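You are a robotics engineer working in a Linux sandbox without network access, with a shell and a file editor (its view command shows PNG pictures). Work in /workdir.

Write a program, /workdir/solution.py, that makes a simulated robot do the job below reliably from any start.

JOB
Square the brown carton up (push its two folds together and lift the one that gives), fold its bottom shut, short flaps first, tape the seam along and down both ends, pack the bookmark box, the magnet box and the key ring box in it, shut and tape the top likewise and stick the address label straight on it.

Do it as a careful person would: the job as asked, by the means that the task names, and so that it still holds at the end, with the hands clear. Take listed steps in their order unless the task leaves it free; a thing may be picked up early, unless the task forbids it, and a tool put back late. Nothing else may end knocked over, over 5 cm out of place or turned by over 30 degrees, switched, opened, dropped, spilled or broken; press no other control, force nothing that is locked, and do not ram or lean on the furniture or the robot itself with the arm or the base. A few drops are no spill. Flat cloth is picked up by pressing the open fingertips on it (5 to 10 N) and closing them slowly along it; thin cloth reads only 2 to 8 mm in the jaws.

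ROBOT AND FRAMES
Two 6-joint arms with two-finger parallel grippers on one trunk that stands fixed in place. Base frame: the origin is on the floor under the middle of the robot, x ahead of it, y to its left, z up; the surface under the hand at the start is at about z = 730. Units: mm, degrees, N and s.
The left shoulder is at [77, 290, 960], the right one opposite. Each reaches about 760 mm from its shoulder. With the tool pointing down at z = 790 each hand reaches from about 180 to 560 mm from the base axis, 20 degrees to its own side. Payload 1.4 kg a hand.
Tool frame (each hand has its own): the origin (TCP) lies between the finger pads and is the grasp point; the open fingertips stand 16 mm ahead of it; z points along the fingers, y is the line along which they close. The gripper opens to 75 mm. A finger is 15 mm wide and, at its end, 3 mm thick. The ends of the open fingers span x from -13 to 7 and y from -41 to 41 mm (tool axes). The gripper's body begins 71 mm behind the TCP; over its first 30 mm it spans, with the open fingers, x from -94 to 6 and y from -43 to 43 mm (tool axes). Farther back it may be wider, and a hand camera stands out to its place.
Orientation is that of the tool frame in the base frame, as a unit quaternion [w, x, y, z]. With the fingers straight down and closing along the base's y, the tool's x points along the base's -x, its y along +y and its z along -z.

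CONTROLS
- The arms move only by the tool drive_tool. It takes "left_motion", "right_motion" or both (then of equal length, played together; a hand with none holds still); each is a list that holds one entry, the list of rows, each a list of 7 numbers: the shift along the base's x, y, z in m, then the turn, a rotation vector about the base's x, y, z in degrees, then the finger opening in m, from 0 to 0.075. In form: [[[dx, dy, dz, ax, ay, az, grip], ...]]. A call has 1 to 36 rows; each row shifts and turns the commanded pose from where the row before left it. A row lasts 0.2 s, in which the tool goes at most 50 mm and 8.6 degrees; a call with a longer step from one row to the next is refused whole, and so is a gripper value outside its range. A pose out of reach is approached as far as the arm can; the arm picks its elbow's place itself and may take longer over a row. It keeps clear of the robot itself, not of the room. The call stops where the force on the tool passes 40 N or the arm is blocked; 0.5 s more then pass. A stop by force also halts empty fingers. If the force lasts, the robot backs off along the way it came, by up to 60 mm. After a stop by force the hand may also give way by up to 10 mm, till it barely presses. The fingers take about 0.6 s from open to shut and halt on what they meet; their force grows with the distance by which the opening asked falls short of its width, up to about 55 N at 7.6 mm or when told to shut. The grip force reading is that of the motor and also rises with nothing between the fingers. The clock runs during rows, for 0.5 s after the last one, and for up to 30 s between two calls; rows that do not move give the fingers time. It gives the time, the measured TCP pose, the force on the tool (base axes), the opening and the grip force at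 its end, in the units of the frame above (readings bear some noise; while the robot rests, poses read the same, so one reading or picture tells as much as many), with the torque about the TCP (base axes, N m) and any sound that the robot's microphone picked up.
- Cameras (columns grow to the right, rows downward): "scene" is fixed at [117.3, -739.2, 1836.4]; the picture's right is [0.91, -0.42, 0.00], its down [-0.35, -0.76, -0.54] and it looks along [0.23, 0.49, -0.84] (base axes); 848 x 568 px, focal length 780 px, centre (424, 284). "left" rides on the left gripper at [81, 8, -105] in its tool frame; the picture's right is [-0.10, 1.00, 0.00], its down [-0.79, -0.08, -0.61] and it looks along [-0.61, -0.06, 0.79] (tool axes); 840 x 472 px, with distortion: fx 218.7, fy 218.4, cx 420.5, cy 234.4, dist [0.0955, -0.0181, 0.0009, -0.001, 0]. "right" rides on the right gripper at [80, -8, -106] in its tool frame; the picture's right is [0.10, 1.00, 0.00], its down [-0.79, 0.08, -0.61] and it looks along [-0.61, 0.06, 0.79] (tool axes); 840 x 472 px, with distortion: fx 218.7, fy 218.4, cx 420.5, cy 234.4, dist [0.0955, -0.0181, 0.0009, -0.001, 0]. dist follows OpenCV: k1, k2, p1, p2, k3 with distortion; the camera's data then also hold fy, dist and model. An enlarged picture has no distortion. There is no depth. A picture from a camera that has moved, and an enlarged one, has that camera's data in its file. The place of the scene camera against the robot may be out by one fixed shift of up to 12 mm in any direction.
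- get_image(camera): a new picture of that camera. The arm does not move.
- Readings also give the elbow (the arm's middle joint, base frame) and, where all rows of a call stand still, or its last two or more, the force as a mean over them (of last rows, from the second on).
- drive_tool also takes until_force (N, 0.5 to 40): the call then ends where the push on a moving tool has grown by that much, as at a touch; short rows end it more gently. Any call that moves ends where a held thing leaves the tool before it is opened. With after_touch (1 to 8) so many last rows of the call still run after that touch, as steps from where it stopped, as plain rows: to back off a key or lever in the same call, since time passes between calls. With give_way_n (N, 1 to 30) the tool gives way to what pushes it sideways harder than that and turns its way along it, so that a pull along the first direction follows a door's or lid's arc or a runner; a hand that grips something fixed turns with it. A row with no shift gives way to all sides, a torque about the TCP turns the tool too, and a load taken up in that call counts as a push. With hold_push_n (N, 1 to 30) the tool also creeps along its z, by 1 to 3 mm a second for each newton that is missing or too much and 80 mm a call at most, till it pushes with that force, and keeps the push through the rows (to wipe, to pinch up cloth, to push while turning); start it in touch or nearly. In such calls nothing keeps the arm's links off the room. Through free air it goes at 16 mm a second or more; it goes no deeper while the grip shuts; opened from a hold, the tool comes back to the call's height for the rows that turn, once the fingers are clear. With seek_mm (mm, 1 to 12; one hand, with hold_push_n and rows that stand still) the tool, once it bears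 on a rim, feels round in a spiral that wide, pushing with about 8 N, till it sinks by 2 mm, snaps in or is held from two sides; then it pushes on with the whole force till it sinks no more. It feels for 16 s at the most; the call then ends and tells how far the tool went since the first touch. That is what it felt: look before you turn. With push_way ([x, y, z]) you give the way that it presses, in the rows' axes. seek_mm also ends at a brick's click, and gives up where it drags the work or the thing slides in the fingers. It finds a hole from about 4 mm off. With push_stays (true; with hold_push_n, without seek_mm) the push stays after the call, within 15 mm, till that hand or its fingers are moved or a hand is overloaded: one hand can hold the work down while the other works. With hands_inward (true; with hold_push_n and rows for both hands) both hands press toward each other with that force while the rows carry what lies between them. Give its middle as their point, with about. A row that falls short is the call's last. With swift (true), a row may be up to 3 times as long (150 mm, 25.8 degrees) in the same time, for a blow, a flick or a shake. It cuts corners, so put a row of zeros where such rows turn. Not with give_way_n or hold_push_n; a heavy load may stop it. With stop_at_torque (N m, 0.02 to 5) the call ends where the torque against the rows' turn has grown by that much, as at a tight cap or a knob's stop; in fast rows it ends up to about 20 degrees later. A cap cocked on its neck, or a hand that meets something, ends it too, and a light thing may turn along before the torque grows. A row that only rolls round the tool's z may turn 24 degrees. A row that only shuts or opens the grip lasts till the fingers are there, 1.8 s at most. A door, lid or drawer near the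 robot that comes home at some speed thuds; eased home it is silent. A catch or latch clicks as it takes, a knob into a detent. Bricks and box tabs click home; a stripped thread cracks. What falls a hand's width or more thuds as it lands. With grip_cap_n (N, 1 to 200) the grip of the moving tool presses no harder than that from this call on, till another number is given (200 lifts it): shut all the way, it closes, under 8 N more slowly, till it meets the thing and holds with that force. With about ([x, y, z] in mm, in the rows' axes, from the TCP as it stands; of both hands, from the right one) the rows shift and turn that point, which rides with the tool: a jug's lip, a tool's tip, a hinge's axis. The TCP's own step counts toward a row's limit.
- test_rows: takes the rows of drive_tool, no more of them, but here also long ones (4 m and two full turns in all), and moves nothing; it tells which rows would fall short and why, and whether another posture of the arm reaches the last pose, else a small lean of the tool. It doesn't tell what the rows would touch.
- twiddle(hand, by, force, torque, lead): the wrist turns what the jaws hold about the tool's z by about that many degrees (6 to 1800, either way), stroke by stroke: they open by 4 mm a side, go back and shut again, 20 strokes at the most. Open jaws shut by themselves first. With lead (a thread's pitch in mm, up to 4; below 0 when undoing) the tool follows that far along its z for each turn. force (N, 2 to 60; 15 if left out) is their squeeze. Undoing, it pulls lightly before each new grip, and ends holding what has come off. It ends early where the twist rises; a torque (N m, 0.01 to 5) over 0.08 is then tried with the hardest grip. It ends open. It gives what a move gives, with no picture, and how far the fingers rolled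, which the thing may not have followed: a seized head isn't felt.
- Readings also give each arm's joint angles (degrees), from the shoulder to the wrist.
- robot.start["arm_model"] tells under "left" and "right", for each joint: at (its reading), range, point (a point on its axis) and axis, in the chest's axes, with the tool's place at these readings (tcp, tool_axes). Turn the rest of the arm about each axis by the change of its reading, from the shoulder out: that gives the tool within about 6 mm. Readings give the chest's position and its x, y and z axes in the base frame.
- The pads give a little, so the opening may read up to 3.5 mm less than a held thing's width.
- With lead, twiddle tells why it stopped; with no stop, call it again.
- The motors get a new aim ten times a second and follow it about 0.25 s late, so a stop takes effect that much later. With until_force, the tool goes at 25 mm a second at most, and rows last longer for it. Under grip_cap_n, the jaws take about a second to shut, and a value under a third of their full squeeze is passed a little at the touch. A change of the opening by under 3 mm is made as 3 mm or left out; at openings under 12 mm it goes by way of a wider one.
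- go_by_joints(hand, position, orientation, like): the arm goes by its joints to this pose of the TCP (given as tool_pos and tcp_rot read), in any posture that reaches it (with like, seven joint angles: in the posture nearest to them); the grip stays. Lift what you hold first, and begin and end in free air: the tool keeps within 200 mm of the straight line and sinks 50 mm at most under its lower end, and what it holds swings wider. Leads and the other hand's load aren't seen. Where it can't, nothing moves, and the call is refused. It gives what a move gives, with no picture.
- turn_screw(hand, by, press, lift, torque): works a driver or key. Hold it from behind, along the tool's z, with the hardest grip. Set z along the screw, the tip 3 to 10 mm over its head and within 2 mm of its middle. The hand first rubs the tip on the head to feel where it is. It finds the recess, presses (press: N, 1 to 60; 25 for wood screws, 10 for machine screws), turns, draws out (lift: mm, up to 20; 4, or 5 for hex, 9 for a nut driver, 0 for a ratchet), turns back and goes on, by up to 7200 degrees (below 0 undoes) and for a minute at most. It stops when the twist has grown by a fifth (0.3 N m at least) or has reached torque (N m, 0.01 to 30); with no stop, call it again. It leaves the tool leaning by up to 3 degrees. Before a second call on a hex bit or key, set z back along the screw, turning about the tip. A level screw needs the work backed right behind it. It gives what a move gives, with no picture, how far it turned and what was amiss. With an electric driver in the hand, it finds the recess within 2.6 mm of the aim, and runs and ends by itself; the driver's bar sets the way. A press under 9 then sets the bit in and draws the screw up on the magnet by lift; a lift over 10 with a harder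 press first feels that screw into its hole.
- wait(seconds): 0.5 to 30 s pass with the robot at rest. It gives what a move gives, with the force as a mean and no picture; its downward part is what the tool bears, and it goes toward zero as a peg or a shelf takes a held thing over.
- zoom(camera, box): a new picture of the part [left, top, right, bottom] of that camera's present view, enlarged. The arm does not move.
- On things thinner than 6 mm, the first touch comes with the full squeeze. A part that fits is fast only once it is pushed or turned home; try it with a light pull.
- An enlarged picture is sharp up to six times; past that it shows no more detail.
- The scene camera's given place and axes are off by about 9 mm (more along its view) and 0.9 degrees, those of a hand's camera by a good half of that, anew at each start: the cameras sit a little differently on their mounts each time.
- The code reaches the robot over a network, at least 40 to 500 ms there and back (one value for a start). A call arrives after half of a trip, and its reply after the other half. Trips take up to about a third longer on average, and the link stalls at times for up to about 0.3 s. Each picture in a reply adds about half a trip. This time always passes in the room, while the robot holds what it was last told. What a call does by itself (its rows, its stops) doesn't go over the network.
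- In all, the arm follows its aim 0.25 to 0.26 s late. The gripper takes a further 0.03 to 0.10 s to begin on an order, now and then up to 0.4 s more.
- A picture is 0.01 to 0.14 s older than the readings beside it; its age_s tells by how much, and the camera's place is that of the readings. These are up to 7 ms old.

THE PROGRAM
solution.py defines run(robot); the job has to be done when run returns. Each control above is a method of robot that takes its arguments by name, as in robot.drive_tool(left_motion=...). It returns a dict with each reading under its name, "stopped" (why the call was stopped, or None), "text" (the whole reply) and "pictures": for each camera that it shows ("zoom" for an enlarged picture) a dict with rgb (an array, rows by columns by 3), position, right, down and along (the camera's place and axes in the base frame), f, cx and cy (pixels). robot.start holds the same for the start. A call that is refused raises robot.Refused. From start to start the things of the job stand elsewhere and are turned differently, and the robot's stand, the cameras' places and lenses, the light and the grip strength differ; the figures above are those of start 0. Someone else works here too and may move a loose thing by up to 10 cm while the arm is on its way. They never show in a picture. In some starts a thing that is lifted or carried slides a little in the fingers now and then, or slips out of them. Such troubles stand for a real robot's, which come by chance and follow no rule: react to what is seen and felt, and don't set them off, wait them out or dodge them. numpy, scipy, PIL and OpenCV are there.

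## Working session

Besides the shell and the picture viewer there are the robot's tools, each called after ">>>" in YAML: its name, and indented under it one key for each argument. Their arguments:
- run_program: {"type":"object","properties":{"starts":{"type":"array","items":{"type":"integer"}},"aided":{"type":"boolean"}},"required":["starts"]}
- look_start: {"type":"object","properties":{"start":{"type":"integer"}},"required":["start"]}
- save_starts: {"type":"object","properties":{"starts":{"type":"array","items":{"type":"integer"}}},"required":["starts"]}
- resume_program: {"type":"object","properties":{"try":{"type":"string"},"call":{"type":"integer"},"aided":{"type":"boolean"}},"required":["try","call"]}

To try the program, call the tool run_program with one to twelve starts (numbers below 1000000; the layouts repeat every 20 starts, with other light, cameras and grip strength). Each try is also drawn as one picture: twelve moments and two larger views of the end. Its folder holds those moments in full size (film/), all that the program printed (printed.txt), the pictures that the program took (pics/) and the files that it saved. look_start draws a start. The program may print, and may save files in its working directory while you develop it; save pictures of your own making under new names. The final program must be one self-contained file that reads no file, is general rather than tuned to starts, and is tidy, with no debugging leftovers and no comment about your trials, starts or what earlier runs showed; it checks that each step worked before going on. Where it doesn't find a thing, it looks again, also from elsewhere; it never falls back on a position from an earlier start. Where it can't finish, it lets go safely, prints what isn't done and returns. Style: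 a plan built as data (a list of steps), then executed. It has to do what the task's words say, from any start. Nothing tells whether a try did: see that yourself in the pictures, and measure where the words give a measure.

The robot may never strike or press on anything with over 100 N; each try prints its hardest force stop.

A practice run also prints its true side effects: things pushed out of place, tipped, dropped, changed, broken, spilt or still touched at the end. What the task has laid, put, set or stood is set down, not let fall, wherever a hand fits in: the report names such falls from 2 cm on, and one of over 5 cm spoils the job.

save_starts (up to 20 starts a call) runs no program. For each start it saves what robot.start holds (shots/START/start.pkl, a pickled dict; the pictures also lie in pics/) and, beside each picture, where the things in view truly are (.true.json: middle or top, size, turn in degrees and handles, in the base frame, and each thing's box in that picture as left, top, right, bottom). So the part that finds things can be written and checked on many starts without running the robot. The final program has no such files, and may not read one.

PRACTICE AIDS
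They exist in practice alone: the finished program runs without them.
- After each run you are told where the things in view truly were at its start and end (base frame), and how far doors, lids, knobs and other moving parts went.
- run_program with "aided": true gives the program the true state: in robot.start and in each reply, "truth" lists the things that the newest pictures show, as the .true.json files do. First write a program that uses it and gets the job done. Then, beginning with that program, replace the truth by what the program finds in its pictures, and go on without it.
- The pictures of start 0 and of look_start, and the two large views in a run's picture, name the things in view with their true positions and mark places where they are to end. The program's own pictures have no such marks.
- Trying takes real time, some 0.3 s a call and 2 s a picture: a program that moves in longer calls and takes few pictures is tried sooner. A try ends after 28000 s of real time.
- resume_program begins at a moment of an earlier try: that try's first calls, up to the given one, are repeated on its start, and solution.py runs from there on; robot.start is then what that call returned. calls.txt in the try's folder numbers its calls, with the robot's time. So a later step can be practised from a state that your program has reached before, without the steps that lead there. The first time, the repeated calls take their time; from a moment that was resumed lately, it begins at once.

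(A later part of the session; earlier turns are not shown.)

```bash
cd /workdir; dev/L 170 | grep -v "stopped in row" | sed 's/in\[.*\] y//'; dev/mont.py - pics 3 0.6 -3:
```

```text
(array([ 451. , -109.5,  804.5]), array([[ 1., -0., -0.],
       [ 0.,  1.,  0.],
       [-0., -0.,  1.]]), 62.0)
[(21, (90, 60, -1)), (5, (45, 50, 1))]
#5 above t=68 L[440.9  65.1 924.5] F[0.7 0.1 1.5] g40 R[ 459.6 -285.5  908.1] F[-1.5  0.8  1. ] g40 -87 w62 b:0,-0,0,-0 t:0,-0,?,0
#6 beside t=70 L[442.5  34.6 815.2] F[0.4 0.7 1.5] g40 R[ 460.6 -256.6  802.5] F[ 0.9 -1.2  0.5] g40 -87 w61 b:0,-0,0,-0 t:0,-0,0,0
#7 squeeze t=72 L[469.2  12.  820.1] F[-0.7 20.6  6.2] g40 R[ 467.3 -232.4  801.7] F[ -3.6 -20.5   6.1] g41 -87 w70 b:0,6,0,-0 t:0,-0,0,0
[ 474.5 -107.   808.5] [ 0.1 -0.  -6.9]
#8 turn t=74 L[462.7   6.2 861.7] F[ 1.  10.8  3.8] g40 R[ 456.8 -223.1  842.5] F[ -2.2 -12.9   0.7] g41 -94 w59 b:0,5,0,-0 t:0,-0,0,0
   err [ 30.9   7.3 -18.1] [-11.8  -9.3  -5.8]
#9 turn t=76 L[423.4   1.7 906.5] F[-2.5  1.9  0.5] g40 R[ 414.6 -211.8  891.9] F[-1.8 -1.  -1.3] g40 -90 w51 b:1,3,0,-1 t:0,-0,0,0
   err [ 66.4  13.1 -42.7] [-23.2 -54.9  10.7]
/workdir/runs/020_start7 3 (1524, 340)
```

View /workdir/w/a.png

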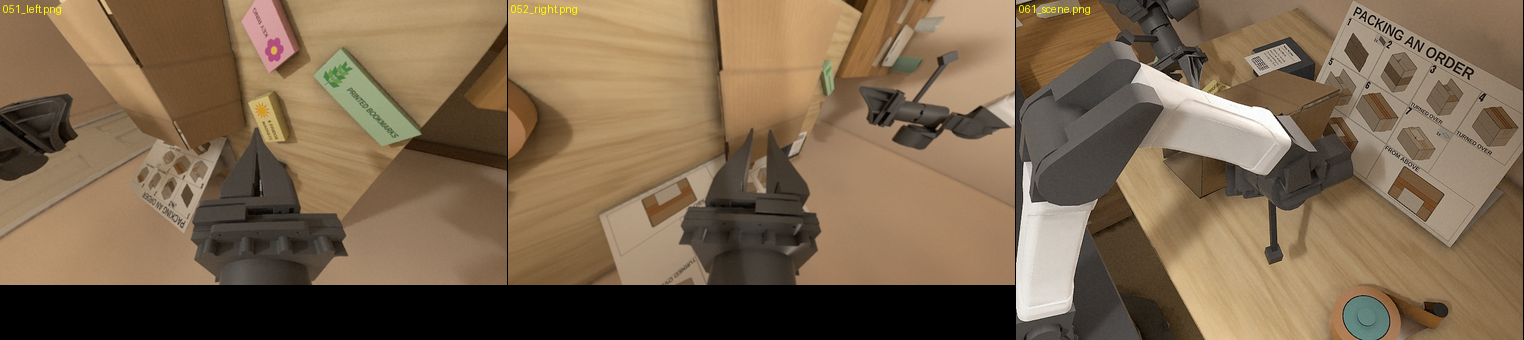

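```bash
cd /workdir/dev; cat > t12.py <<'E'
def run(robot):
    b=Bot(robot); b.look('left');b.look('right')
    A,Q=cframe(b)
    def drag(tag,d,n=5):
        for i in range(n):
            shift(b,'right',d,v=4); F=b.force('right'); print(tag,b.pose('right')[0],F,round(np.hypot(*F[:2])/F[2],2),b.truth['brown carton']['centre'])
    b.go(dict(left=(A+Q@[0,-40,90],tool(0),0),right=(A+Q@[0,-300,90],tool(0),0)),dict(left=(A+Q@[0,-40,35],),right=(A+Q@[0,-300,40],)))
    touch(b,'left'); shift(b,'left',[0,0,-10],v=3,tag='pin')
    touch(b,'right'); shift(b,'right',[0,0,-4],v=3,tag='press')
    drag('finger',[0,-12,0])
    shift(b,'right',[0,0,25]); shift(b,'left',[0,0,100])
    b.go(dict(right=(A+Q@[0,-190,45],)))
    touch(b,'right'); shift(b,'right',[0,0,-5],v=3,tag='press')
    drag('carton',[0,-12,0],4)
    shift(b,'right',[0,0,45])
E
./mk c1.py t12.py
```

```text
(no output)
```

>>> run_program:
  starts: [7]
  aided: true

```text
start 7: the program crashed; ended at 1 s after 2 calls; force stops 0; side effects: none; picture: runs/021_start7/film.png
truly, at the start (base frame, mm): brown carton middle [443.0, -89.0, 732.0], turned -87.0 degrees; bookmark box middle [459.0, 279.0, 742.0], turned 51.0 degrees; brown carton inside top [399.0, -92.0, 813.0], turned -87.0 degrees; magnet box middle [523.0, 127.0, 746.0], turned 24.0 degrees; key ring box middle [373.0, 126.0, 744.0], turned -145.0 degrees; address label middle [695.0, 114.0, 805.0], turned -94.0 degrees; brown carton left bottom flap middle [354.0, -64.0, 738.0], turned to 0.0 degrees (shut 90.0, open 0.0); brown carton front bottom flap middle [352.0, -94.0, 732.0], turned to 0.0 degrees (shut 90.0, open 0.0); brown carton left wall middle [441.0, -59.0, 738.0], turned to 2.0 degrees (shut 90.0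, open 0.0); brown carton back bottom flap middle [361.0, -254.0, 741.0], turned to 0.0 degrees (shut 90.0, open 0.0); brown carton right bottom flap middle [367.0, -284.0, 735.0], turned to -0.0 degrees (shut 90.0, open 0.0); brown carton back wall middle [452.0, -249.0, 741.0], turned to 178.0 degrees (shut 90.0, open 0.0); brown carton left top flap middle [529.0, -54.0, 738.0], turned to 0.0 degrees (shut 90.0, open 0.0); brown carton front top flap middle [534.0, -84.0, 732.0], turned to 0.0 degrees (shut 90.0, open 0.0); brown carton right wall middle [454.0, -279.0, 735.0], turned to 2.0 degrees (shut 90.0, open 0.0); chipboard gift tag middle [170.0, 690.0, 761.0], turned 6.0 degrees
truly, at the end (base frame, mm): brown carton middle [443.0, -89.0, 732.0], turned -87.0 degrees; bookmark box middle [459.0, 279.0, 742.0], turned 51.0 degrees; brown carton inside top [399.0, -92.0, 813.0], turned -87.0 degrees; magnet box middle [523.0, 127.0, 746.0], turned 24.0 degrees; key ring box middle [373.0, 126.0, 744.0], turned -145.0 degrees; address label middle [695.0, 114.0, 805.0], turned -94.0 degrees; brown carton left bottom flap middle [354.0, -64.0, 738.0], turned to 0.0 degrees (shut 90.0, open 0.0); brown carton front bottom flap middle [352.0, -94.0, 732.0], turned to 0.0 degrees (shut 90.0, open 0.0); brown carton left wall middle [441.0, -59.0, 738.0], turned to 2.0 degrees (shut 90.0, open 0.0); brown carton back bottom flap middle [361.0, -254.0, 741.0], turned to 0.0 degrees (shut 90.0, open 0.0); brown carton right bottom flap middle [367.0, -284.0, 735.0], turned to -0.0 degrees (shut 90.0, open 0.0); brown carton back wall middle [452.0, -249.0, 741.0], turned to 178.0 degrees (shut 90.0, open 0.0); brown carton left top flap middle [529.0, -54.0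, 738.0], turned to 0.0 degrees (shut 90.0, open 0.0); brown carton front top flap middle [534.0, -84.0, 732.0], turned to 0.0 degrees (shut 90.0, open 0.0); brown carton right wall middle [454.0, -279.0, 735.0], turned to 2.0 degrees (shut 90.0, open 0.0); chipboard gift tag middle [170.0, 690.0, 761.0], turned 6.0 degrees
truly, parts that move: brown carton left bottom flap turns from 90 (shut) to 0 (open) degrees: 0 at the start, 0 to 0 on the way, 0 at the end; brown carton front bottom flap turns from 90 (shut) to 0 (open) degrees: 0 at the start, 0 to 0 on the way, 0 at the end; brown carton left wall turns from 90 (shut) to 0 (open) degrees: 2 at the start, 2 to 2 on the way, 2 at the end; brown carton back bottom flap turns from 90 (shut) to 0 (open) degrees: 0 at the start, 0 to 0 on the way, 0 at the end; brown carton right bottom flap turns from 90 (shut) to 0 (open) degrees: -0 at the start, -0 to -0 on the way, -0 at the end; brown carton back wall turns from 90 (shut) to 0 (open) degrees: 178 at the start, 178 to 178 on the way, 178 at the end; brown carton left top flap turns from 90 (shut) to 0 (open) degrees: 0 at the start, 0 to 0 on the way, 0 at the end; brown carton front top flap turns from 90 (shut) to 0 (open) degrees: 0 at the start, 0 to 0 on the way, 0 at the end
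Traceback (most recent call last):
  File "solution.py", line 163, in run
    b.go(dict(left=(A+Q@[0,-40,90],tool(0),0),right=(A+Q@[0,-300,90],tool(0),0)),dict(left=(A+Q@[0,-40,35],),right=(A+Q@[0,-300,40],)))
    ~~~~^^^^^^^^^^^^^^^^^^^^^^^^^^^^^^^^^^^^^^^^^^^^^^^^^^^^^^^^^^^^^^^^^^^^^^^^^^^^^^^^^^^^^^^^^^^^^^^^^^^^^^^^^^^^^^^^^^^^^^^^^^^^^^^
  File "solution.py", line 85, in go
    if bad: raise RuntimeError(f'unreachable {tag} {h} {len(bad)} {bad[-1]} {seq[h][bad[-1][0]][0]}')
            ^^^^^^^^^^^^^^^^^^^^^^^^^^^^^^^^^^^^^^^^^^^^^^^^^^^^^^^^^^^^^^^^^^^^^^^^^^^^^^^^^^^^^^^^^
RuntimeError: unreachable None left 2 (22, (None, np.float64(-10.143830914174279))) [439.3 -19.1 801.7]
```

```bash
cd /workdir; dev/L 170 | grep -v "stopped in row" | sed 's/in\[.*//'
```

```text
(no output)
```

```bash
cd /workdir/dev; cat > dry <<'E'
#!/usr/bin/env python3
"""dry START | dry RUN INDEX : runs solution.py on a kinematic mock"""
import sys,os,traceback
sys.path.insert(0,'/workdir/dev')
from lay import *
from an import recs
class Mock:
    class Refused(Exception): pass
    def __init__(s,a):
        if len(a)==1: s.start=start(int(a[0])); T=truth(int(a[0]))
        else:
            R=recs(a[0]); k=int(a[1]); R=R[:k+1] if k!=-1 else R; s.start=dict(R[-1][0]); T={}
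            for r,_ in R: T.update({t['name']:t for t in r.get('truth',[])})
            s.start['pictures']=start(7)['pictures']
        T.setdefault('teal tape gun',dict(name='teal tape gun',centre=[439,-498,759],yaw=3))
        s.start['truth']=[dict(t,name=n) for n,t in T.items()]; s.r=dict(s.start,text='',stopped=None)
    def drive_tool(s,**k):
        s.r=dict(s.r,stopped=None)
        for h in('left','right'):
            if h+'_motion' not in k: continue
            rows=k[h+'_motion'][0]; p=np.array(s.r[h+'_tool_pos']); R=quat2R(s.r[h+'_tcp_rot'])
            if 'until_force' in k: rows=rows[:max(1,len(rows)//2)]; s.r['stopped']='touch'
            for w in rows:
                assert np.linalg.norm(w[:3])<.0501 and np.linalg.norm(w[3:6])<8.61
                p=p+np.array(w[:3])*1000; R=rv(w[3:6])@R; s.r[h+'_finger_gap']=w[6]*1000
            s.r[h+'_tool_pos']=p; s.r[h+'_tcp_rot']=R2quat(R)
        return s.r
    def go_by_joints(s,hand,position,orientation,**k):
        assert ik(hand,position,quat2R(orientation))[1]>0
        s.r=dict(s.r); s.r[hand+'_tool_pos']=position; s.r[hand+'_tcp_rot']=orientation; return s.r
    def wait(s,**k): return s.r
    def get_image(s,camera): return dict(pictures=s.start['pictures'])
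    def zoom(s,camera,box): return dict(pictures=dict(zoom=s.start['pictures']['scene']))
m=Mock(sys.argv[1:]); os.makedirs('/tmp/dry',exist_ok=True); os.chdir('/tmp/dry')
g={'DRY':True}; exec(compile(open('/workdir/solution.py').read(),'solution.py','exec'),g)
try: g['run'](m); print('dry ok')
except Exception as e: print('DRY FAIL',repr(e)[:300],[f.lineno for f in traceback.extract_tb(e.__traceback__)])
E
chmod +x dry; sed -i 's/tool(0),0),right=(A+Q@\[0,-300,90\],tool(0),0))/tool(0,12),0),right=(A+Q@[0,-300,90],tool(0,5),0))/' t12.py; echo "DRY=globals().get('DRY',False)" >> lib.py; ./mk c1.py t12.py; ./dry 7
```

```text
dry ok
```

>>> run_program:
  starts: [7]
  aided: true

```text
start 7: the program ran to its end; ended at 32 s after 22 calls; force stops 0; side effects: none; picture: runs/022_start7/film.png
truly, at the start (base frame, mm): brown carton middle [443.0, -89.0, 732.0], turned -87.0 degrees; bookmark box middle [459.0, 279.0, 742.0], turned 51.0 degrees; brown carton inside top [399.0, -92.0, 813.0], turned -87.0 degrees; magnet box middle [523.0, 127.0, 746.0], turned 24.0 degrees; key ring box middle [373.0, 126.0, 744.0], turned -145.0 degrees; address label middle [695.0, 114.0, 805.0], turned -94.0 degrees; brown carton left bottom flap middle [354.0, -64.0, 738.0], turned to 0.0 degrees (shut 90.0, open 0.0); brown carton front bottom flap middle [352.0, -94.0, 732.0], turned to 0.0 degrees (shut 90.0, open 0.0); brown carton left wall middle [441.0, -59.0, 738.0], turned to 2.0 degrees (shut 90.0, open 0.0); brown carton back bottom flap middle [361.0, -254.0, 741.0], turned to 0.0 degrees (shut 90.0, open 0.0); brown carton right bottom flap middle [367.0, -284.0, 735.0], turned to -0.0 degrees (shut 90.0, open 0.0); brown carton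 back wall middle [452.0, -249.0, 741.0], turned to 178.0 degrees (shut 90.0, open 0.0); brown carton left top flap middle [529.0, -54.0, 738.0], turned to 0.0 degrees (shut 90.0, open 0.0); brown carton front top flap middle [534.0, -84.0, 732.0], turned to 0.0 degrees (shut 90.0, open 0.0); brown carton right wall middle [454.0, -279.0, 735.0], turned to 2.0 degrees (shut 90.0, open 0.0); chipboard gift tag middle [170.0, 690.0, 761.0], turned 6.0 degrees
truly, at the end (base frame, mm): brown carton middle [443.0, -120.0, 732.0], turned -87.0 degrees; bookmark box middle [459.0, 279.0, 742.0], turned 51.0 degrees; brown carton inside top [398.0, -122.0, 813.0], turned -87.0 degrees; magnet box middle [523.0, 127.0, 746.0], turned 24.0 degrees; key ring box middle [373.0, 126.0, 744.0], turned -145.0 degrees; address label middle [695.0, 114.0, 805.0], turned -94.0 degrees; brown carton back wall middle [452.0, -280.0, 741.0], turned to 178.0 degrees (shut 90.0, open 0.0); brown carton right wall middle [453.0, -310.0, 735.0], turned to 2.0 degrees (shut 90.0, open 0.0); brown carton back bottom flap middle [360.0, -285.0, 741.0], turned to 0.0 degrees (shut 90.0, open 0.0); brown carton back top flap middle [543.0, -275.0, 741.0], turned to 0.0 degrees (shut 90.0, open 0.0); brown carton left wall middle [441.0, -90.0, 738.0], turned to 2.0 degrees (shut 90.0, open 0.0); brown carton right bottom flap middle [366.0, -315.0, 735.0], turned to -0.0 degrees (shut 90.0, open 0.0); brown carton front bottom flap middle [352.0, -125.0, 732.0], turned to 0.0 degrees (shut 90.0, open 0.0); brown carton right top flap middle [541.0, -305.0, 735.0], turned to -0.0 degrees (shut 90.0, open 0.0); brown carton front top flap middle [534.0, -115.0, 732.0], turned to 0.0 degrees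 (shut 90.0, open 0.0); brown carton left top flap middle [529.0, -85.0, 738.0], turned to 0.0 degrees (shut 90.0, open 0.0)
truly, parts that move: brown carton left bottom flap turns from 90 (shut) to 0 (open) degrees: 0 at the start, 0 to 0 on the way, 0 at the end; brown carton front bottom flap turns from 90 (shut) to 0 (open) degrees: 0 at the start, 0 to 0 on the way, 0 at the end; brown carton left wall turns from 90 (shut) to 0 (open) degrees: 2 at the start, 2 to 2 on the way, 2 at the end; brown carton back bottom flap turns from 90 (shut) to 0 (open) degrees: 0 at the start, 0 to 0 on the way, 0 at the end; brown carton right bottom flap turns from 90 (shut) to 0 (open) degrees: -0 at the start, -0 to -0 on the way, -0 at the end; brown carton back wall turns from 90 (shut) to 0 (open) degrees: 178 at the start, 178 to 178 on the way, 178 at the end; brown carton left top flap turns from 90 (shut) to 0 (open) degrees: 0 at the start, 0 to 0 on the way, 0 at the end; brown carton front top flap turns from 90 (shut) to 0 (open) degrees: 0 at the start, 0 to 0 on the way, 0 at the end
```

```bash
cd /workdir; dev/L 170 | grep -v "stopped in row" | sed 's/in\[.*//'
```

```text
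#5 pin t=9 L[438.3 -18.7 754.8] F[ 1.2 -0.5 14.2] g0 
#7 press t=12 R[ 455.2 -277.9  758.2] F[ 0.1 -0.6  7.8] g0 
finger [ 455.5 -281.7  758.2] [1.6 3.7 7.2] 0.56 [443, -89, 732]
finger [ 454.8 -289.1  758.4] [0.4 4.1 8.6] 0.48 [443, -89, 732]
finger [ 454.5 -302.2  758.2] [1.1 2.8 5.7] 0.53 [443, -90, 732]
finger [ 453.7 -314.1  758.4] [-0.3  3.8  6. ] 0.64 [443, -90, 732]
finger [ 454.1 -327.6  758.2] [-2.4  2.6  4.9] 0.72 [443, -91, 732]
#17 press t=26 R[ 445.5 -168.7  759.1] F[1.5 1.9 8.9] g0 
carton [ 446.  -171.3  759. ] [1.1 3.7 8. ] 0.48 [443, -91, 732]
carton [ 446.4 -177.7  758.8] [1.1 4.4 9.6] 0.47 [444, -96, 732]
carton [ 446.  -191.4  758.7] [0.7 3.2 5.7] 0.57 [443, -108, 732]
carton [ 446.5 -204.4  758.8] [1.2 3.5 6.8] 0.54 [443, -119, 732]
```

```bash
cd /workdir/dev; cat >> c3.py <<'E'
def leaflet(x): return box(V(x,-200,730)+Ry(20)@[20,0,135],Ry(20),[20,230,135])
def pinches(th,end=-1):
    s=V(0,-np.cos(np.radians(th)),np.sin(np.radians(th))); X=V(-end,0,0)
    for name,o,e,offs,k in(('left',V(127*end,111.7,0),s,(-50,-25,0,25,50),1),('right',V(127*end,-111.7,0),s,(-50,-25,0,25,50),3),('back',V(131*end,0,0)+81.7*s,V(0,1,0),(-80,-40,0,40,80),0)):
        for a in offs:
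            for ga in range(-60,61,15):
                z=np.cos(np.radians(ga))*X+np.sin(np.radians(ga))*e; w=np.cross(np.cross(X,e),z)
                for side in(1,-1): yield (name,a,ga,side),k,o+a*e+24*X-16*z,frame(z,side*w)
def pinch_plan(h,path,th,ends,obs,g=36):
    best=(-1e9,); c,R=path[0]; TB=tube_boxes(c,R,th,ends)
    for name,k,pt,Rt in pinches(th):
        p,Rr=c+R@pt,R@Rt; q,m=ik(h,p,Rr)
        if m<max(best[0],0): continue
        P=hull(h,p,Rr,g,q); m=min(m,*[10+2*gap_to(P,B) for B in TB],slack(h,p-30*Rr[:,2],Rr,g,obs))
        for c2,R2 in path:
            if m<best[0]: break
            m=min(m,slack(h,c2+R2@pt,R2@Rt,0,obs))
        if m>best[0]: best=(m,pt,Rt,name)
    return best
E
cat > g3.py <<'E'
from kin import *
def rotvec(R): return np.degrees(Rot.from_matrix(R).as_rotvec())
def V(*a): return np.array(a,float)
exec(open('c3.py').read())
th=60; lo=lambda R:730+lowest(R,th,(131,131))
for lx in(510,560,620,700):
  for y0 in(-80,-180):
    for yaw0 in(-30,0,20,40,60):
        R0=Rz(yaw0); x0=min(480,lx-10-max((R0@[131,k*113,0])[0]+(R0@[0,40,0])[0] for k in(1,-1))); o=[]
        for h in('left','right'):
            bb=(-1e9,)
            for yaw1 in(-60,-30,0,30,60):
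                R1=Rz(yaw1)@Ry(90); path=turn_path(V(x0,y0,lo(R0)),R0,V(min(400,lx-150),-100,lo(R1)),R1,lambda R:lo(R)+15,5)
                r=pinch_plan(h,path,th,(131,131),[leaflet(lx)])
                if r[0]>bb[0]: bb=(round(r[0]),r[-1],yaw1)
            o.append(bb if bb[0]>-5 else '-')
        print(lx,y0,yaw0,round(x0),*o)
E
time python3 g3.py
```

```text
510 -80 -30 310 - -
510 -80 0 369 - -
510 -80 20 352 - (8, ('right', 50, -60, -1), -60)
510 -80 40 353 - (15, ('right', -25, -45, -1), -60)
510 -80 60 371 - (15, ('right', -25, -45, -1), -60)
510 -180 -30 310 - -Traceback (most recent call last):
  File "/workdir/dev/g3.py", line 14, in <module>
    r=pinch_plan(h,path,th,(131,131),[leaflet(lx)])
  File "<string>", line 67, in pinch_plan
  File "<string>", line 12, in hull
  File "/workdir/dev/kin.py", line 21, in fk
    R=Rz(s*q[0]); p=BASE[h]+R@[20,0,0]; pts=[p]
           ~^^^
TypeError: 'NoneType' object is not subscriptable

real	0m3.318s
user	0m3.436s
sys	0m0.036s
```

```bash
cd /workdir/dev; sed -i 's/        if m<max(best\[0\],0): continue/        if q is None or m<max(best[0],0): continue/; s/    if m<0: return m-20/    if q is None or m<0: return m-20/' c3.py; sed -i 's/if abs(c)>1: return None,-(d-L1-L2)\/3-10/if abs(c)>1: return None,-abs(d-L1-L2)\/3-10/' kin.py; sed -i 's/for yaw1 in(-60,-30,0,30,60)/for yaw1 in(-135,-90,-60,-30,0,30,60)/; s/for y0 in(-80,-180)/for y0 in(-120,)/' g3.py; time python3 g3.py
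```

```text
510 -120 -30 310 - -
510 -120 0 369 - -
510 -120 20 352 - (6, ('right', 50, -60, -1), -60)
510 -120 40 353 - (15, ('right', -25, -45, -1), -60)
510 -120 60 371 - (15, ('right', -25, -45, -1), -60)
560 -120 -30 360 - (17, ('left', 25, -60, 1), -60)
560 -120 0 419 - (10, ('right', 50, -60, -1), -60)
560 -120 20 402 - (15, ('right', -25, -45, -1), -60)
560 -120 40 403 - (17, ('right', -25, -30, -1), -60)
560 -120 60 421 - (17, ('right', -25, -30, -1), -60)
620 -120 -30 420 - (30, ('left', 0, -60, 1), -135)
620 -120 0 479 - (10, ('right', 50, -60, -1), -60)
620 -120 20 462 - (15, ('right', -25, -45, -1), -60)
620 -120 40 463 - (17, ('right', -25, -30, -1), -60)
620 -120 60 480 (3, ('back', 40, -60, 1), 60) (17, ('right', -25, -30, -1), -60)
700 -120 -30 480 (15, ('right', -25, -45, -1), -135) (26, ('left', -25, -45, 1), -90)
700 -120 0 480 - (10, ('right', 50, -60, -1), -60)
700 -120 20 480 - (17, ('right', -25, -30, -1), -60)
700 -120 40 480 (3, ('back', 0, -60, 1), 60) (17, ('right', -25, -30, -1), -60)
700 -120 60 480 (3, ('back', 40, -60, 1), 60) (17, ('right', -25, -30, -1), -60)
real	0m13.844s
user	0m14.015s
sys	0m0.028s
```

```bash
cd /workdir/dev; cat > t13.py <<'E'
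exec(open('/dev/null').read()) if 0 else None
def heading(az,tilt): return Rz(az)@V(np.sin(np.radians(tilt)),0,-np.cos(np.radians(tilt)))
def run(robot):
    b=Bot(robot); b.look('left');b.look('right'); b.g['right']=18
    A,Q=cframe(b); p0=b.pose('right')[0]; th0=b.truth['left wall']['now']
    to=lambda th,dz=0,dy=0:dict(right=(p0+Q@(arc(th)-arc(th0))+[0,dy,dz],))
    b.go(to(135,0),to(147,0),v=8,tag='147',lax=True); b.wait(15); b.show('held')
    for th in(130,115,100,90,80,70,60): b.go(to(th,6,-4),v=8,tag=f'back{th}',lax=True)
    b.go(to(75,-3),to(91,-6),v=8,tag='90',lax=True); b.go(to(91,-16),v=4,tag='press',lax=True)
    A,Q=cframe(b); hinge=A+Q@[-47,0,0]; h='left'
    R=Q@frame(heading(-55,55),[.82,.57,0])
    def at(a,off=0,z=50):
        a=np.radians(a); return hinge+Q@V(-66*np.cos(a)-(6+off)*np.sin(a),(-66*np.sin(a)+(6+off)*np.cos(a)),z)-R@[7,0,16]
    b.go({h:(at(0,40,170),R,0)},{h:(at(0,20),)},tag='at flap')
    for a in(30,60,80,100,120): b.go({h:(at(a),)},v=8,tag=f'a{a}',lax=True)
    b.go(dict(right=(b.cmd['right'][0]+[0,0,0],)),tag='hold',lax=True)
    for a in(100,85,70,50,30): b.go({h:(at(a),)},v=8,tag=f'a{a}',lax=True)
    b.go(dict(right=(b.cmd['right'][0]+[0,-10,40],)),v=4,tag='right off',lax=True)
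    b.look('left')
E
./mk c1.py t13.py; sed -n 31,32p ../runs/016_start7/calls.txt; ./dry 016 13
```

```text
31 55.6 s drive_tool
32 55.8 s get_image
dry ok
```

>>> resume_program:
  try: "016_start7"
  call: 31
  aided: true

```text
start 7: the program ran to its end; ended at 114 s after 27 calls; force stops 0; side effects: order carton back is still touched; picture: runs/023_start7/film.png
truly, at the start (base frame, mm): brown carton middle [443.0, -89.0, 732.0], turned -87.0 degrees; bookmark box middle [459.0, 279.0, 742.0], turned 51.0 degrees; brown carton inside top [399.0, -92.0, 813.0], turned -87.0 degrees; magnet box middle [523.0, 127.0, 746.0], turned 24.0 degrees; key ring box middle [373.0, 126.0, 744.0], turned -145.0 degrees; address label middle [695.0, 114.0, 805.0], turned -94.0 degrees; brown carton left bottom flap middle [354.0, -64.0, 738.0], turned to 0.0 degrees (shut 90.0, open 0.0); brown carton front bottom flap middle [352.0, -94.0, 732.0], turned to 0.0 degrees (shut 90.0, open 0.0); brown carton left wall middle [441.0, -59.0, 738.0], turned to 2.0 degrees (shut 90.0, open 0.0); brown carton back bottom flap middle [361.0, -254.0, 741.0], turned to 0.0 degrees (shut 90.0, open 0.0); brown carton right bottom flap middle [367.0, -284.0, 735.0], turned to -0.0 degrees (shut 90.0, open 0.0); brown carton back wall middle [452.0, -249.0, 741.0], turned to 178.0 degrees (shut 90.0, open 0.0); brown carton left top flap middle [529.0, -54.0, 738.0], turned to 0.0 degrees (shut 90.0, open 0.0); brown carton front top flap middle [534.0, -84.0, 732.0], turned to 0.0 degrees (shut 90.0, open 0.0); brown carton right wall middle [454.0, -279.0, 735.0], turned to 2.0 degrees (shut 90.0, open 0.0); chipboard gift tag middle [170.0, 690.0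, 761.0], turned 6.0 degrees
truly, at the end (base frame, mm): brown carton middle [477.0, -110.0, 732.0], turned -71.0 degrees; key ring box middle [374.0, 136.0, 744.0], turned -149.0 degrees; address label middle [695.0, 114.0, 805.0], turned -94.0 degrees; brown carton left bottom flap middle [355.0, -22.0, 813.0], turned to 1.4 degrees (shut 90.0, open 0.0); brown carton right bottom flap middle [427.0, -233.0, 813.0], turned to 0.0 degrees (shut 90.0, open 0.0); brown carton right wall middle [510.0, -204.0, 813.0], turned to 98.4 degrees (shut 90.0, open 0.0); brown carton back bottom flap middle [383.0, -117.0, 894.0], turned to -0.6 degrees (shut 90.0, open 0.0); brown carton left wall middle [437.0, 7.0, 813.0], turned to 98.4 degrees (shut 90.0, open 0.0); brown carton back wall middle [470.0, -88.0, 894.0], turned to 81.6 degrees (shut 90.0, open 0.0); brown carton right top flap middle [592.0, -176.0, 813.0], turned to -0.0 degrees (shut 90.0, open 0.0); brown carton back top flap middle [556.0, -58.0, 894.0], turned to 0.0 degrees (shut 90.0, open 0.0); brown carton front bottom flap middle [391.0, -140.0, 732.0], turned to 0.0 degrees (shut 90.0, open 0.0); brown carton front top flap middle [564.0, -80.0, 732.0], turned to 0.0 degrees (shut 90.0, open 0.0); teal tape gun middle [439.0, -498.0, 759.0], turned 3.0 degrees; leaflet middle [776.0, -239.0, 863.0], turned -81.0 degrees; label feeder middle [720.0, 112.0, 767.0], turned -94.0 degrees
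truly, parts that move: brown carton left bottom flap turns from 90 (shut) to 0 (open) degrees: 0 at the start, 0 to 7.6 on the way, 1.4 at the end; brown carton front bottom flap turns from 90 (shut) to 0 (open) degrees: 0 at the start, 0 to 0 on the way, 0 at the end; brown carton left wall turns from 90 (shut) to 0 (open) degrees: 2 at the start, 2 to 135 on the way, 98.4 at the end; brown carton back bottom flap turns from 90 (shut) to 0 (open) degrees: 0 at the start, -0.6 to 0 on the way, -0.6 at the end; brown carton right bottom flap turns from 90 (shut) to 0 (open) degrees: -0 at the start, -0 to -0 on the way, 0 at the end; brown carton back wall turns from 90 (shut) to 0 (open) degrees: 178 at the start, 45 to 178 on the way, 81.6 at the end; brown carton left top flap turns from 90 (shut) to 0 (open) degrees: 0 at the start, 0 to 0 on the way, 0 at the end; brown carton front top flap turns from 90 (shut) to 0 (open) degrees: 0 at the start, 0 to 0 on the way, 0 at the end
```

```bash
cd /workdir; dev/L 170 | grep -v "stopped in row" | sed 's/ t:.*//'
```

```text
#3 147 t=59 R[444.7 -60.  854.1] F[ 0.5 -9.5 23.4] g17 in[401, -47, 813] y-89 w135 b:1,-0,0,-0
#4 held t=74 L[445.2 187.5 910.7] F[-0.6  0.3 -0.4] g0 R[444.4 -59.1 854.2] F[ 1.5 -6.1 22.4] g17 in[401, -45, 813] y-89 w135 b:1,-0,0,-0
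#5 back130 t=76 R[ 451.9 -104.4  864.9] F[ 1.5 -0.1 -0.6] g18 in[402, -45, 813] y-89 w121 b:1,-0,0,-0
#6 back115 t=78 R[ 454.1 -140.3  884.7] F[-0.2  0.4  0.8] g18 in[402, -44, 813] y-89 w104 b:1,-0,0,-0
#7 back100 t=80 R[ 456.5 -181.2  899.7] F[-0.9  0.5 -0.1] g18 in[402, -44, 813] y-89 w93 b:1,-0,0,-0
#8 back90 t=82 R[ 457.5 -209.5  901.5] F[-1.3 -0.2 -0.2] g18 in[402, -44, 813] y-89 w93 b:1,-0,0,-0
#9 back80 t=83 R[ 459.1 -236.   900. ] F[-2.9  1.3  0. ] g18 in[402, -44, 813] y-89 w93 b:1,-0,0,-0
#10 back70 t=85 R[ 461.2 -262.2  893.7] F[-1.6  0.9  0.6] g18 in[402, -44, 813] y-89 w93 b:1,-0,0,-0
#11 back60 t=86 R[ 462.2 -287.2  881.8] F[-2.1 -0.2 -0.5] g18 in[402, -44, 813] y-89 w93 b:1,-0,0,-0
#12 90 t=89 R[ 456.6 -203.   888.8] F[0.9 0.6 0.2] g18 in[402, -44, 813] y-89 w93 b:1,-0,0,-0
#13 press t=90 R[ 458.2 -202.9  881.2] F[0.6 0.6 1. ] g18 in[402, -44, 813] y-89 w93 b:1,-0,0,-0
#14 at flap t=97 L[315.   98.9 789.4] F[0.4 1.  1.5] g0 in[402, -44, 813] y-89 w93 b:1,-0,0,-0
#15 a30 t=99 L[323.9  45.5 788.5] F[0.1 1.6 0.5] g0 in[402, -44, 813] y-89 w84 b:3,-0,0,-0
#16 a60 t=100 L[346.2  20.7 787.2] F[-1.1  0.6  0.2] g0 in[401, -99, 813] y-72 w97 b:2,-0,0,-0
#17 a80 t=102 L[366.3  11.7 786.2] F[-0.8  0.7  0.8] g0 in[420, -116, 813] y-67 w105 b:1,-0,0,-0
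#18 a100 t=103 L[388.1  11.3 785.1] F[-2.2  1.5 -0.5] g0 in[434, -123, 814] y-69 w109 b:2,-0,0,-0
#19 a120 t=104 L[410.5  15.5 785.9] F[-2.2  2.7  0.2] g0 in[443, -124, 813] y-74 w110 b:8,-0,0,-1
#20 hold t=105 R[ 461.4 -203.7  880.1] F[ 1.1 -0.6 -0.1] g17 in[443, -124, 813] y-74 w110 b:8,-0,0,-1
#21 a100 t=106 L[389.2   8.3 785.4] F[ 0.3 -0.1  0. ] g0 in[437, -125, 813] y-70 w110 b:3,-0,0,-1
#22 a85 t=108 L[371.9   8.6 786.6] F[ 0.3 -0.3  0.3] g0 in[436, -125, 813] y-70 w110 b:1,-0,0,-1
#23 a70 t=109 L[355.4  12.4 786.8] F[ 0.1  0.1 -0.4] g0 in[436, -125, 813] y-70 w110 b:1,0,0,-1
#24 a50 t=110 L[337.   25.8 787.7] F[ 0.6  0.1 -0.9] g0 in[436, -125, 813] y-71 w110 b:1,0,0,-1
#25 a30 t=111 L[324.1  44.6 788.4] F[ 0.3  0.8 -0.2] g0 in[436, -125, 813] y-71 w110 b:1,0,0,-1
#26 right off t=114 R[ 457.6 -211.1  917.3] F[-0.1  0.4 -0.2] g18 in[435, -124, 813] y-71 w98 b:1,0,0,-1
```

```bash
cd /workdir/dev; cat > t14.py <<'E'
def run(robot):
    b=Bot(robot); b.look('left');b.look('right'); b.g['right']=18
    A,Q=cframe(b); p0=b.pose('right')[0]; th0=b.truth['left wall']['now']
    to=lambda th,dz=0,dy=0:dict(right=(p0+Q@(arc(th)-arc(th0))+[0,dy,dz],))
    for hold in(0.5,8,30,30):
        b.wait(hold); b.show(f'held {hold}')
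        b.go(*[to(th,3,-4) for th in(85,75,65)],to(55,5,-8),v=8,tag='back',lax=True); b.wait(1); b.show('   REST')
        b.go(to(65,0),to(75,-4,5),to(85,-6,8),to(92,-6,8),v=8,tag='fwd',lax=True)
E
./mk c1.py t14.py; ./dry 016 10
```

```text
dry ok
```

>>> resume_program:
  try: "016_start7"
  call: 26
  aided: true

```text
start 7: the program ran to its end; ended at 156 s after 18 calls; force stops 0; side effects: order carton left is still touched; picture: runs/024_start7/film.png
truly, at the start (base frame, mm): brown carton middle [443.0, -89.0, 732.0], turned -87.0 degrees; bookmark box middle [459.0, 279.0, 742.0], turned 51.0 degrees; brown carton inside top [399.0, -92.0, 813.0], turned -87.0 degrees; magnet box middle [523.0, 127.0, 746.0], turned 24.0 degrees; key ring box middle [373.0, 126.0, 744.0], turned -145.0 degrees; address label middle [695.0, 114.0, 805.0], turned -94.0 degrees; brown carton left bottom flap middle [354.0, -64.0, 738.0], turned to 0.0 degrees (shut 90.0, open 0.0); brown carton front bottom flap middle [352.0, -94.0, 732.0], turned to 0.0 degrees (shut 90.0, open 0.0); brown carton left wall middle [441.0, -59.0, 738.0], turned to 2.0 degrees (shut 90.0, open 0.0); brown carton back bottom flap middle [361.0, -254.0, 741.0], turned to 0.0 degrees (shut 90.0, open 0.0); brown carton right bottom flap middle [367.0, -284.0, 735.0], turned to -0.0 degrees (shut 90.0, open 0.0); brown carton back wall middle [452.0, -249.0, 741.0], turned to 178.0 degrees (shut 90.0, open 0.0); brown carton left top flap middle [529.0, -54.0, 738.0], turned to 0.0 degrees (shut 90.0, open 0.0); brown carton front top flap middle [534.0, -84.0, 732.0], turned to 0.0 degrees (shut 90.0, open 0.0); brown carton right wall middle [454.0, -279.0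, 735.0], turned to 2.0 degrees (shut 90.0, open 0.0); chipboard gift tag middle [170.0, 690.0, 761.0], turned 6.0 degrees
truly, at the end (base frame, mm): brown carton middle [451.0, -72.0, 732.0], turned -87.0 degrees; bookmark box middle [459.0, 279.0, 742.0], turned 51.0 degrees; brown carton inside top [406.0, -75.0, 813.0], turned -87.0 degrees; magnet box middle [523.0, 127.0, 746.0], turned 24.0 degrees; key ring box middle [373.0, 126.0, 744.0], turned -145.0 degrees; address label middle [695.0, 114.0, 805.0], turned -94.0 degrees; brown carton back wall middle [456.0, -185.0, 849.0], turned to 134.9 degrees (shut 90.0, open 0.0); brown carton left wall middle [448.0, -18.0, 792.0], turned to 45.1 degrees (shut 90.0, open 0.0); brown carton back bottom flap middle [365.0, -190.0, 849.0], turned to -0.1 degrees (shut 90.0, open 0.0); brown carton back top flap middle [547.0, -181.0, 849.0], turned to 0.0 degrees (shut 90.0, open 0.0); brown carton right wall middle [459.0, -240.0, 789.0], turned to 45.1 degrees (shut 90.0, open 0.0); brown carton left top flap middle [535.0, -14.0, 791.0], turned to 1.4 degrees (shut 90.0, open 0.0); brown carton left bottom flap middle [361.0, -22.0, 792.0], turned to 0.1 degrees (shut 90.0, open 0.0); brown carton right bottom flap middle [371.0, -244.0, 789.0], turned to -0.0 degrees (shut 90.0, open 0.0); brown carton right top flap middle [546.0, -236.0, 789.0], turned to -0.0 degrees (shut 90.0, open 0.0); brown carton front bottom flap middle [359.0, -77.0, 732.0], turned to 0.0 degrees (shut 90.0, open 0.0)
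truly, parts that move: brown carton left bottom flap turns from 90 (shut) to 0 (open) degrees: 0 at the start, 0 to 0.1 on the way, 0.1 at the end; brown carton front bottom flap turns from 90 (shut) to 0 (open) degrees: 0 at the start, 0 to 0 on the way, 0 at the end; brown carton left wall turns from 90 (shut) to 0 (open) degrees: 2 at the start, 2 to 97.2 on the way, 45.1 at the end; brown carton back bottom flap turns from 90 (shut) to 0 (open) degrees: 0 at the start, -0.1 to 0 on the way, -0.1 at the end; brown carton right bottom flap turns from 90 (shut) to 0 (open) degrees: -0 at the start, -0 to -0 on the way, -0 at the end; brown carton back wall turns from 90 (shut) to 0 (open) degrees: 178 at the start, 82.8 to 178 on the way, 134.9 at the end; brown carton left top flap turns from 90 (shut) to 0 (open) degrees: 0 at the start, 0 to 4.1 on the way, 1.4 at the end; brown carton front top flap turns from 90 (shut) to 0 (open) degrees: 0 at the start, 0 to 0 on the way, 0 at the end
```

```bash
cd /workdir; dev/L 170 | grep -v "stopped in row" | sed 's/ b:.*//; s/L\[.*R\[/R[/'
```

```text
#3 held 0.5 t=49 R[ 453.9 -186.6  902.4] F[ 2.5 -1.5  7. ] g18 in[405, -77, 815] y-87 w93
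#4 back t=51 R[ 454.7 -211.   903.6] F[ 0.  -1.2  1.3] g18 in[405, -77, 815] y-87 w84
#5    REST t=52 R[ 454.8 -211.1  903.5] F[-0.1 -1.   0.6] g18 in[405, -77, 815] y-87 w84
#6 fwd t=57 R[ 453.4 -179.6  902.6] F[ 1.6 -1.9  7.5] g18 in[405, -77, 815] y-87 w96
#7 held 8 t=66 R[ 453.2 -179.5  902.6] F[ 1.9 -2.   5.5] g18 in[405, -77, 815] y-87 w96
#8 back t=70 R[ 460.6 -295.5  877.1] F[-1.4  0.2 -0.1] g18 in[405, -77, 815] y-87 w50
#9    REST t=71 R[ 460.6 -295.6  877.2] F[-2.   0.1  0.1] g18 in[405, -77, 815] y-87 w50
#10 fwd t=75 R[ 447.2 -175.4  911.6] F[ 2.2 -5.4 11.8] g17 in[405, -77, 815] y-87 w96
#11 held 30 t=106 R[ 447.  -174.4  911.4] F[ 0.5 -2.   9.6] g17 in[405, -77, 815] y-87 w97
#12 back t=110 R[ 459.9 -294.1  878.4] F[-1.3  1.7  0.7] g18 in[405, -77, 815] y-87 w46
#13    REST t=111 R[ 459.9 -294.1  878.4] F[-1.2  1.1 -0.5] g18 in[405, -77, 815] y-87 w45
#14 fwd t=115 R[ 454.2 -182.7  892.6] F[-0.5 -0.6 -1.2] g18 in[405, -77, 815] y-87 w45
#15 held 30 t=146 R[ 454.2 -182.5  892.7] F[-0.4  0.1 -0.7] g18 in[405, -77, 815] y-87 w45
#16 back t=150 R[ 460.4 -293.7  879. ] F[-2.9  0.3  0.2] g18 in[405, -77, 815] y-87 w45
#17    REST t=152 R[ 460.4 -293.7  879.1] F[-2.8  1.   1.2] g18 in[405, -77, 815] y-87 w45
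#18 fwd t=156 R[ 453.8 -183.2  893.4] F[ 2.4  0.9 -0.4] g18 in[405, -77, 815] y-87 w45
```

```bash
cd /workdir/dev; python3 - <<'E'
s=open('c4.py').read()
s=s.replace("""    def hands(c,R,d,up=0): return {h:(c+R@(G[h][1]+d*G[h][3])+[0,0,up],R@G[h][2],g) for h in H}""",
"""    def hands(c,R,d,up=0):
        if d<0: return {h:(*loaded(h,c+R@(G[h][1]-2*G[h][3]),R@G[h][2],R@G[h][3]*d),g) for h in H}
        return {h:(c+R@(G[h][1]+d*G[h][3])+[0,0,up],R@G[h][2],g) for h in H}""").replace('sq=24','sq=8')
open('c4.py','w').write(s)
E
cat > t15.py <<'E'
def run(robot):
    b=Bot(robot); b.look('left');b.look('right'); b.g['right']=18
    A,Q=cframe(b); p0=b.pose('right')[0]; th0=b.truth['left wall']['now']
    to=lambda th,dz=0,dy=0:dict(right=(p0+Q@(arc(th)-arc(th0))+[0,dy,dz],))
    b.go(to(128,0),to(134,0),v=6,tag='134',lax=True)
    for th in(120,110,100,90): b.go(to(th,6,-4),v=6,tag=f'back{th}',lax=True)
    b.go(to(80,20,-10),v=6,tag='off',lax=True)
    b.go(dict(right=(V(430,-330,990),tool(30,20),40))); b.look('right'); b.show('rest')
    if DRY: return
    turn(b,(400,-100),Ry(90),(131,131),90)
    b.look('left');b.look('right');b.look(); print(carton(b))
E
./mk c1.py c3.py c4.py t15.py; ./dry 016 13
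```

```text
dry ok
```

>>> resume_program:
  try: "016_start7"
  call: 31
  aided: true

```text
start 7: the program crashed; ended at 83 s after 16 calls; force stops 0; side effects: order carton right is still touched; order carton back is still touched; picture: runs/025_start7/film.png
truly, at the start (base frame, mm): brown carton middle [443.0, -89.0, 732.0], turned -87.0 degrees; bookmark box middle [459.0, 279.0, 742.0], turned 51.0 degrees; brown carton inside top [399.0, -92.0, 813.0], turned -87.0 degrees; magnet box middle [523.0, 127.0, 746.0], turned 24.0 degrees; key ring box middle [373.0, 126.0, 744.0], turned -145.0 degrees; address label middle [695.0, 114.0, 805.0], turned -94.0 degrees; brown carton left bottom flap middle [354.0, -64.0, 738.0], turned to 0.0 degrees (shut 90.0, open 0.0); brown carton front bottom flap middle [352.0, -94.0, 732.0], turned to 0.0 degrees (shut 90.0, open 0.0); brown carton left wall middle [441.0, -59.0, 738.0], turned to 2.0 degrees (shut 90.0, open 0.0); brown carton back bottom flap middle [361.0, -254.0, 741.0], turned to 0.0 degrees (shut 90.0, open 0.0); brown carton right bottom flap middle [367.0, -284.0, 735.0], turned to -0.0 degrees (shut 90.0, open 0.0); brown carton back wall middle [452.0, -249.0, 741.0], turned to 178.0 degrees (shut 90.0, open 0.0); brown carton left top flap middle [529.0, -54.0, 738.0], turned to 0.0 degrees (shut 90.0, open 0.0); brown carton front top flap middle [534.0, -84.0, 732.0], turned to 0.0 degrees (shut 90.0, open 0.0); brown carton right wall middle [454.0, -279.0, 735.0], turned to 2.0 degrees (shut 90.0, open 0.0); chipboard gift tag middle [170.0, 690.0, 761.0], turned 6.0 degrees
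truly, at the end (base frame, mm): brown carton middle [425.0, -57.0, 744.0], turned -89.0 degrees; bookmark box middle [459.0, 279.0, 742.0], turned 51.0 degrees; magnet box middle [523.0, 127.0, 746.0], turned 24.0 degrees; key ring box middle [373.0, 126.0, 744.0], turned -145.0 degrees; address label middle [695.0, 114.0, 805.0], turned -94.0 degrees; brown carton right wall middle [428.0, -188.0, 835.0], turned to 69.7 degrees (shut 90.0, open 0.0); brown carton left wall middle [423.0, 35.0, 812.0], turned to 69.7 degrees (shut 90.0, open 0.0); brown carton right bottom flap middle [340.0, -190.0, 834.0], turned to -0.0 degrees (shut 90.0, open 0.0); brown carton right top flap middle [515.0, -186.0, 834.0], turned to -0.0 degrees (shut 90.0, open 0.0); brown carton back wall middle [426.0, -96.0, 902.0], turned to 110.3 degrees (shut 90.0, open 0.0); brown carton left bottom flap middle [336.0, 33.0, 812.0], turned to 0.1 degrees (shut 90.0, open 0.0); brown carton left top flap middle [510.0, 36.0, 812.0], turned to 0.0 degrees (shut 90.0, open 0.0); brown carton back bottom flap middle [334.0, -98.0, 903.0], turned to -0.1 degrees (shut 90.0, open 0.0); brown carton back top flap middle [517.0, -94.0, 902.0], turned to 0.0 degrees (shut 90.0, open 0.0); brown carton front bottom flap middle [334.0, -59.0, 744.0], turned to 0.0 degrees (shut 90.0, open 0.0); brown carton front top flap middle [516.0, -56.0, 744.0], turned to 0.0 degrees (shut 90.0, open 0.0)
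truly, parts that move: brown carton left bottom flap turns from 90 (shut) to 0 (open) degrees: 0 at the start, 0 to 0.1 on the way, 0.1 at the end; brown carton front bottom flap turns from 90 (shut) to 0 (open) degrees: 0 at the start, 0 to 0 on the way, 0 at the end; brown carton left wall turns from 90 (shut) to 0 (open) degrees: 2 at the start, 2 to 135 on the way, 69.7 at the end; brown carton back bottom flap turns from 90 (shut) to 0 (open) degrees: 0 at the start, -0.1 to 0 on the way, -0.1 at the end; brown carton right bottom flap turns from 90 (shut) to 0 (open) degrees: -0 at the start, -0 to -0 on the way, -0 at the end; brown carton back wall turns from 90 (shut) to 0 (open) degrees: 178 at the start, 45 to 178 on the way, 110.3 at the end; brown carton left top flap turns from 90 (shut) to 0 (open) degrees: 0 at the start, 0 to 0 on the way, 0 at the end; brown carton front top flap turns from 90 (shut) to 0 (open) degrees: 0 at the start, 0 to 0 on the way, 0 at the end
Traceback (most recent call last):
  File "solution.py", line 260, in run
    turn(b,(400,-100),Ry(90),(131,131),90)
    ~~~~^^^^^^^^^^^^^^^^^^^^^^^^^^^^^^^^^^
  File "solution.py", line 249, in turn
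    if np.linalg.norm(c-path[k[-1]][0])>40: b.look(); raise RuntimeError('lost')
                                                      ^^^^^^^^^^^^^^^^^^^^^^^^^^
RuntimeError: lost
```

```bash
cd /workdir; dev/L 170 | grep -v "stopped in row" | sed 's/in\[.*\] y//; s/ b:.*//'; dev/mont.py - pics 3 0.6 -3:
```

```text
#3 134 t=58 R[450.5 -88.3 858.7] F[-0.9 -1.1  3.8] g18 -87 w135
#4 back120 t=60 R[ 452.9 -125.2  882.3] F[1.  1.6 0.4] g18 -87 w121
#5 back110 t=62 R[ 454.7 -150.9  894. ] F[-0.3  0.  -0.2] g18 -87 w111
#6 back100 t=64 R[ 456.9 -179.8  902.3] F[-0.8  0.4  1.5] g18 -87 w100
#7 back90 t=65 R[ 458.4 -207.6  903.6] F[-1.3  0.5 -0.1] g18 -87 w90
#8 off t=67 R[ 459.8 -241.2  915.6] F[-1.8 -0.3 -1.3] g18 -87 w79
#10 rest t=69 L[445.2 187.5 910.7] F[ 0.2  0.3 -0.5] g0 R[ 430.9 -335.5  979.2] F[ 0.2 -0.5  0.1] g40 -87 w79
[(19, (45, 60, 1)), (16, (75, 50, -1))]
#11 above t=74 L[445.2  83.7 921.2] F[ 1.1 -0.1  0.5] g40 R[ 457.4 -275.7  916.6] F[ 0.7 -0.9 -1. ] g40 -87 w79
#12 beside t=76 L[446.1  52.7 811.2] F[0.8 0.1 0.2] g40 R[ 456.5 -245.1  806.9] F[ 0.4 -0.2  0.8] g40 -87 w79
#13 squeeze t=78 L[446.1  32.6 814.4] F[-1.   7.1  1.8] g40 R[ 453.3 -226.1  808.2] F[-0.2 -5.4  0.7] g40 -87 w85
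[448.  -94.  813.5] [0.1 0.  2.9]
#14 turn t=80 L[438.3  27.1 858.7] F[-0.6  0.7 -0.8] g40 R[ 444.  -224.5  849.2] F[ 0.7 -1.3 -1.4] g40 -87 w70
   err [  8.2   3.4 -24. ] [ -9.3 -12.1   6.4]
#15 turn t=83 L[417.5  22.9 908.8] F[-1.9  0.9  1.8] g40 R[ 421.6 -227.8  904.2] F[-1.1 -1.4  0.1] g40 -87 w70
   err [  6.8  20.9 -80.9] [ -5.2 -56.3   2.9]
/workdir/runs/025_start7 3 (1524, 340)
```

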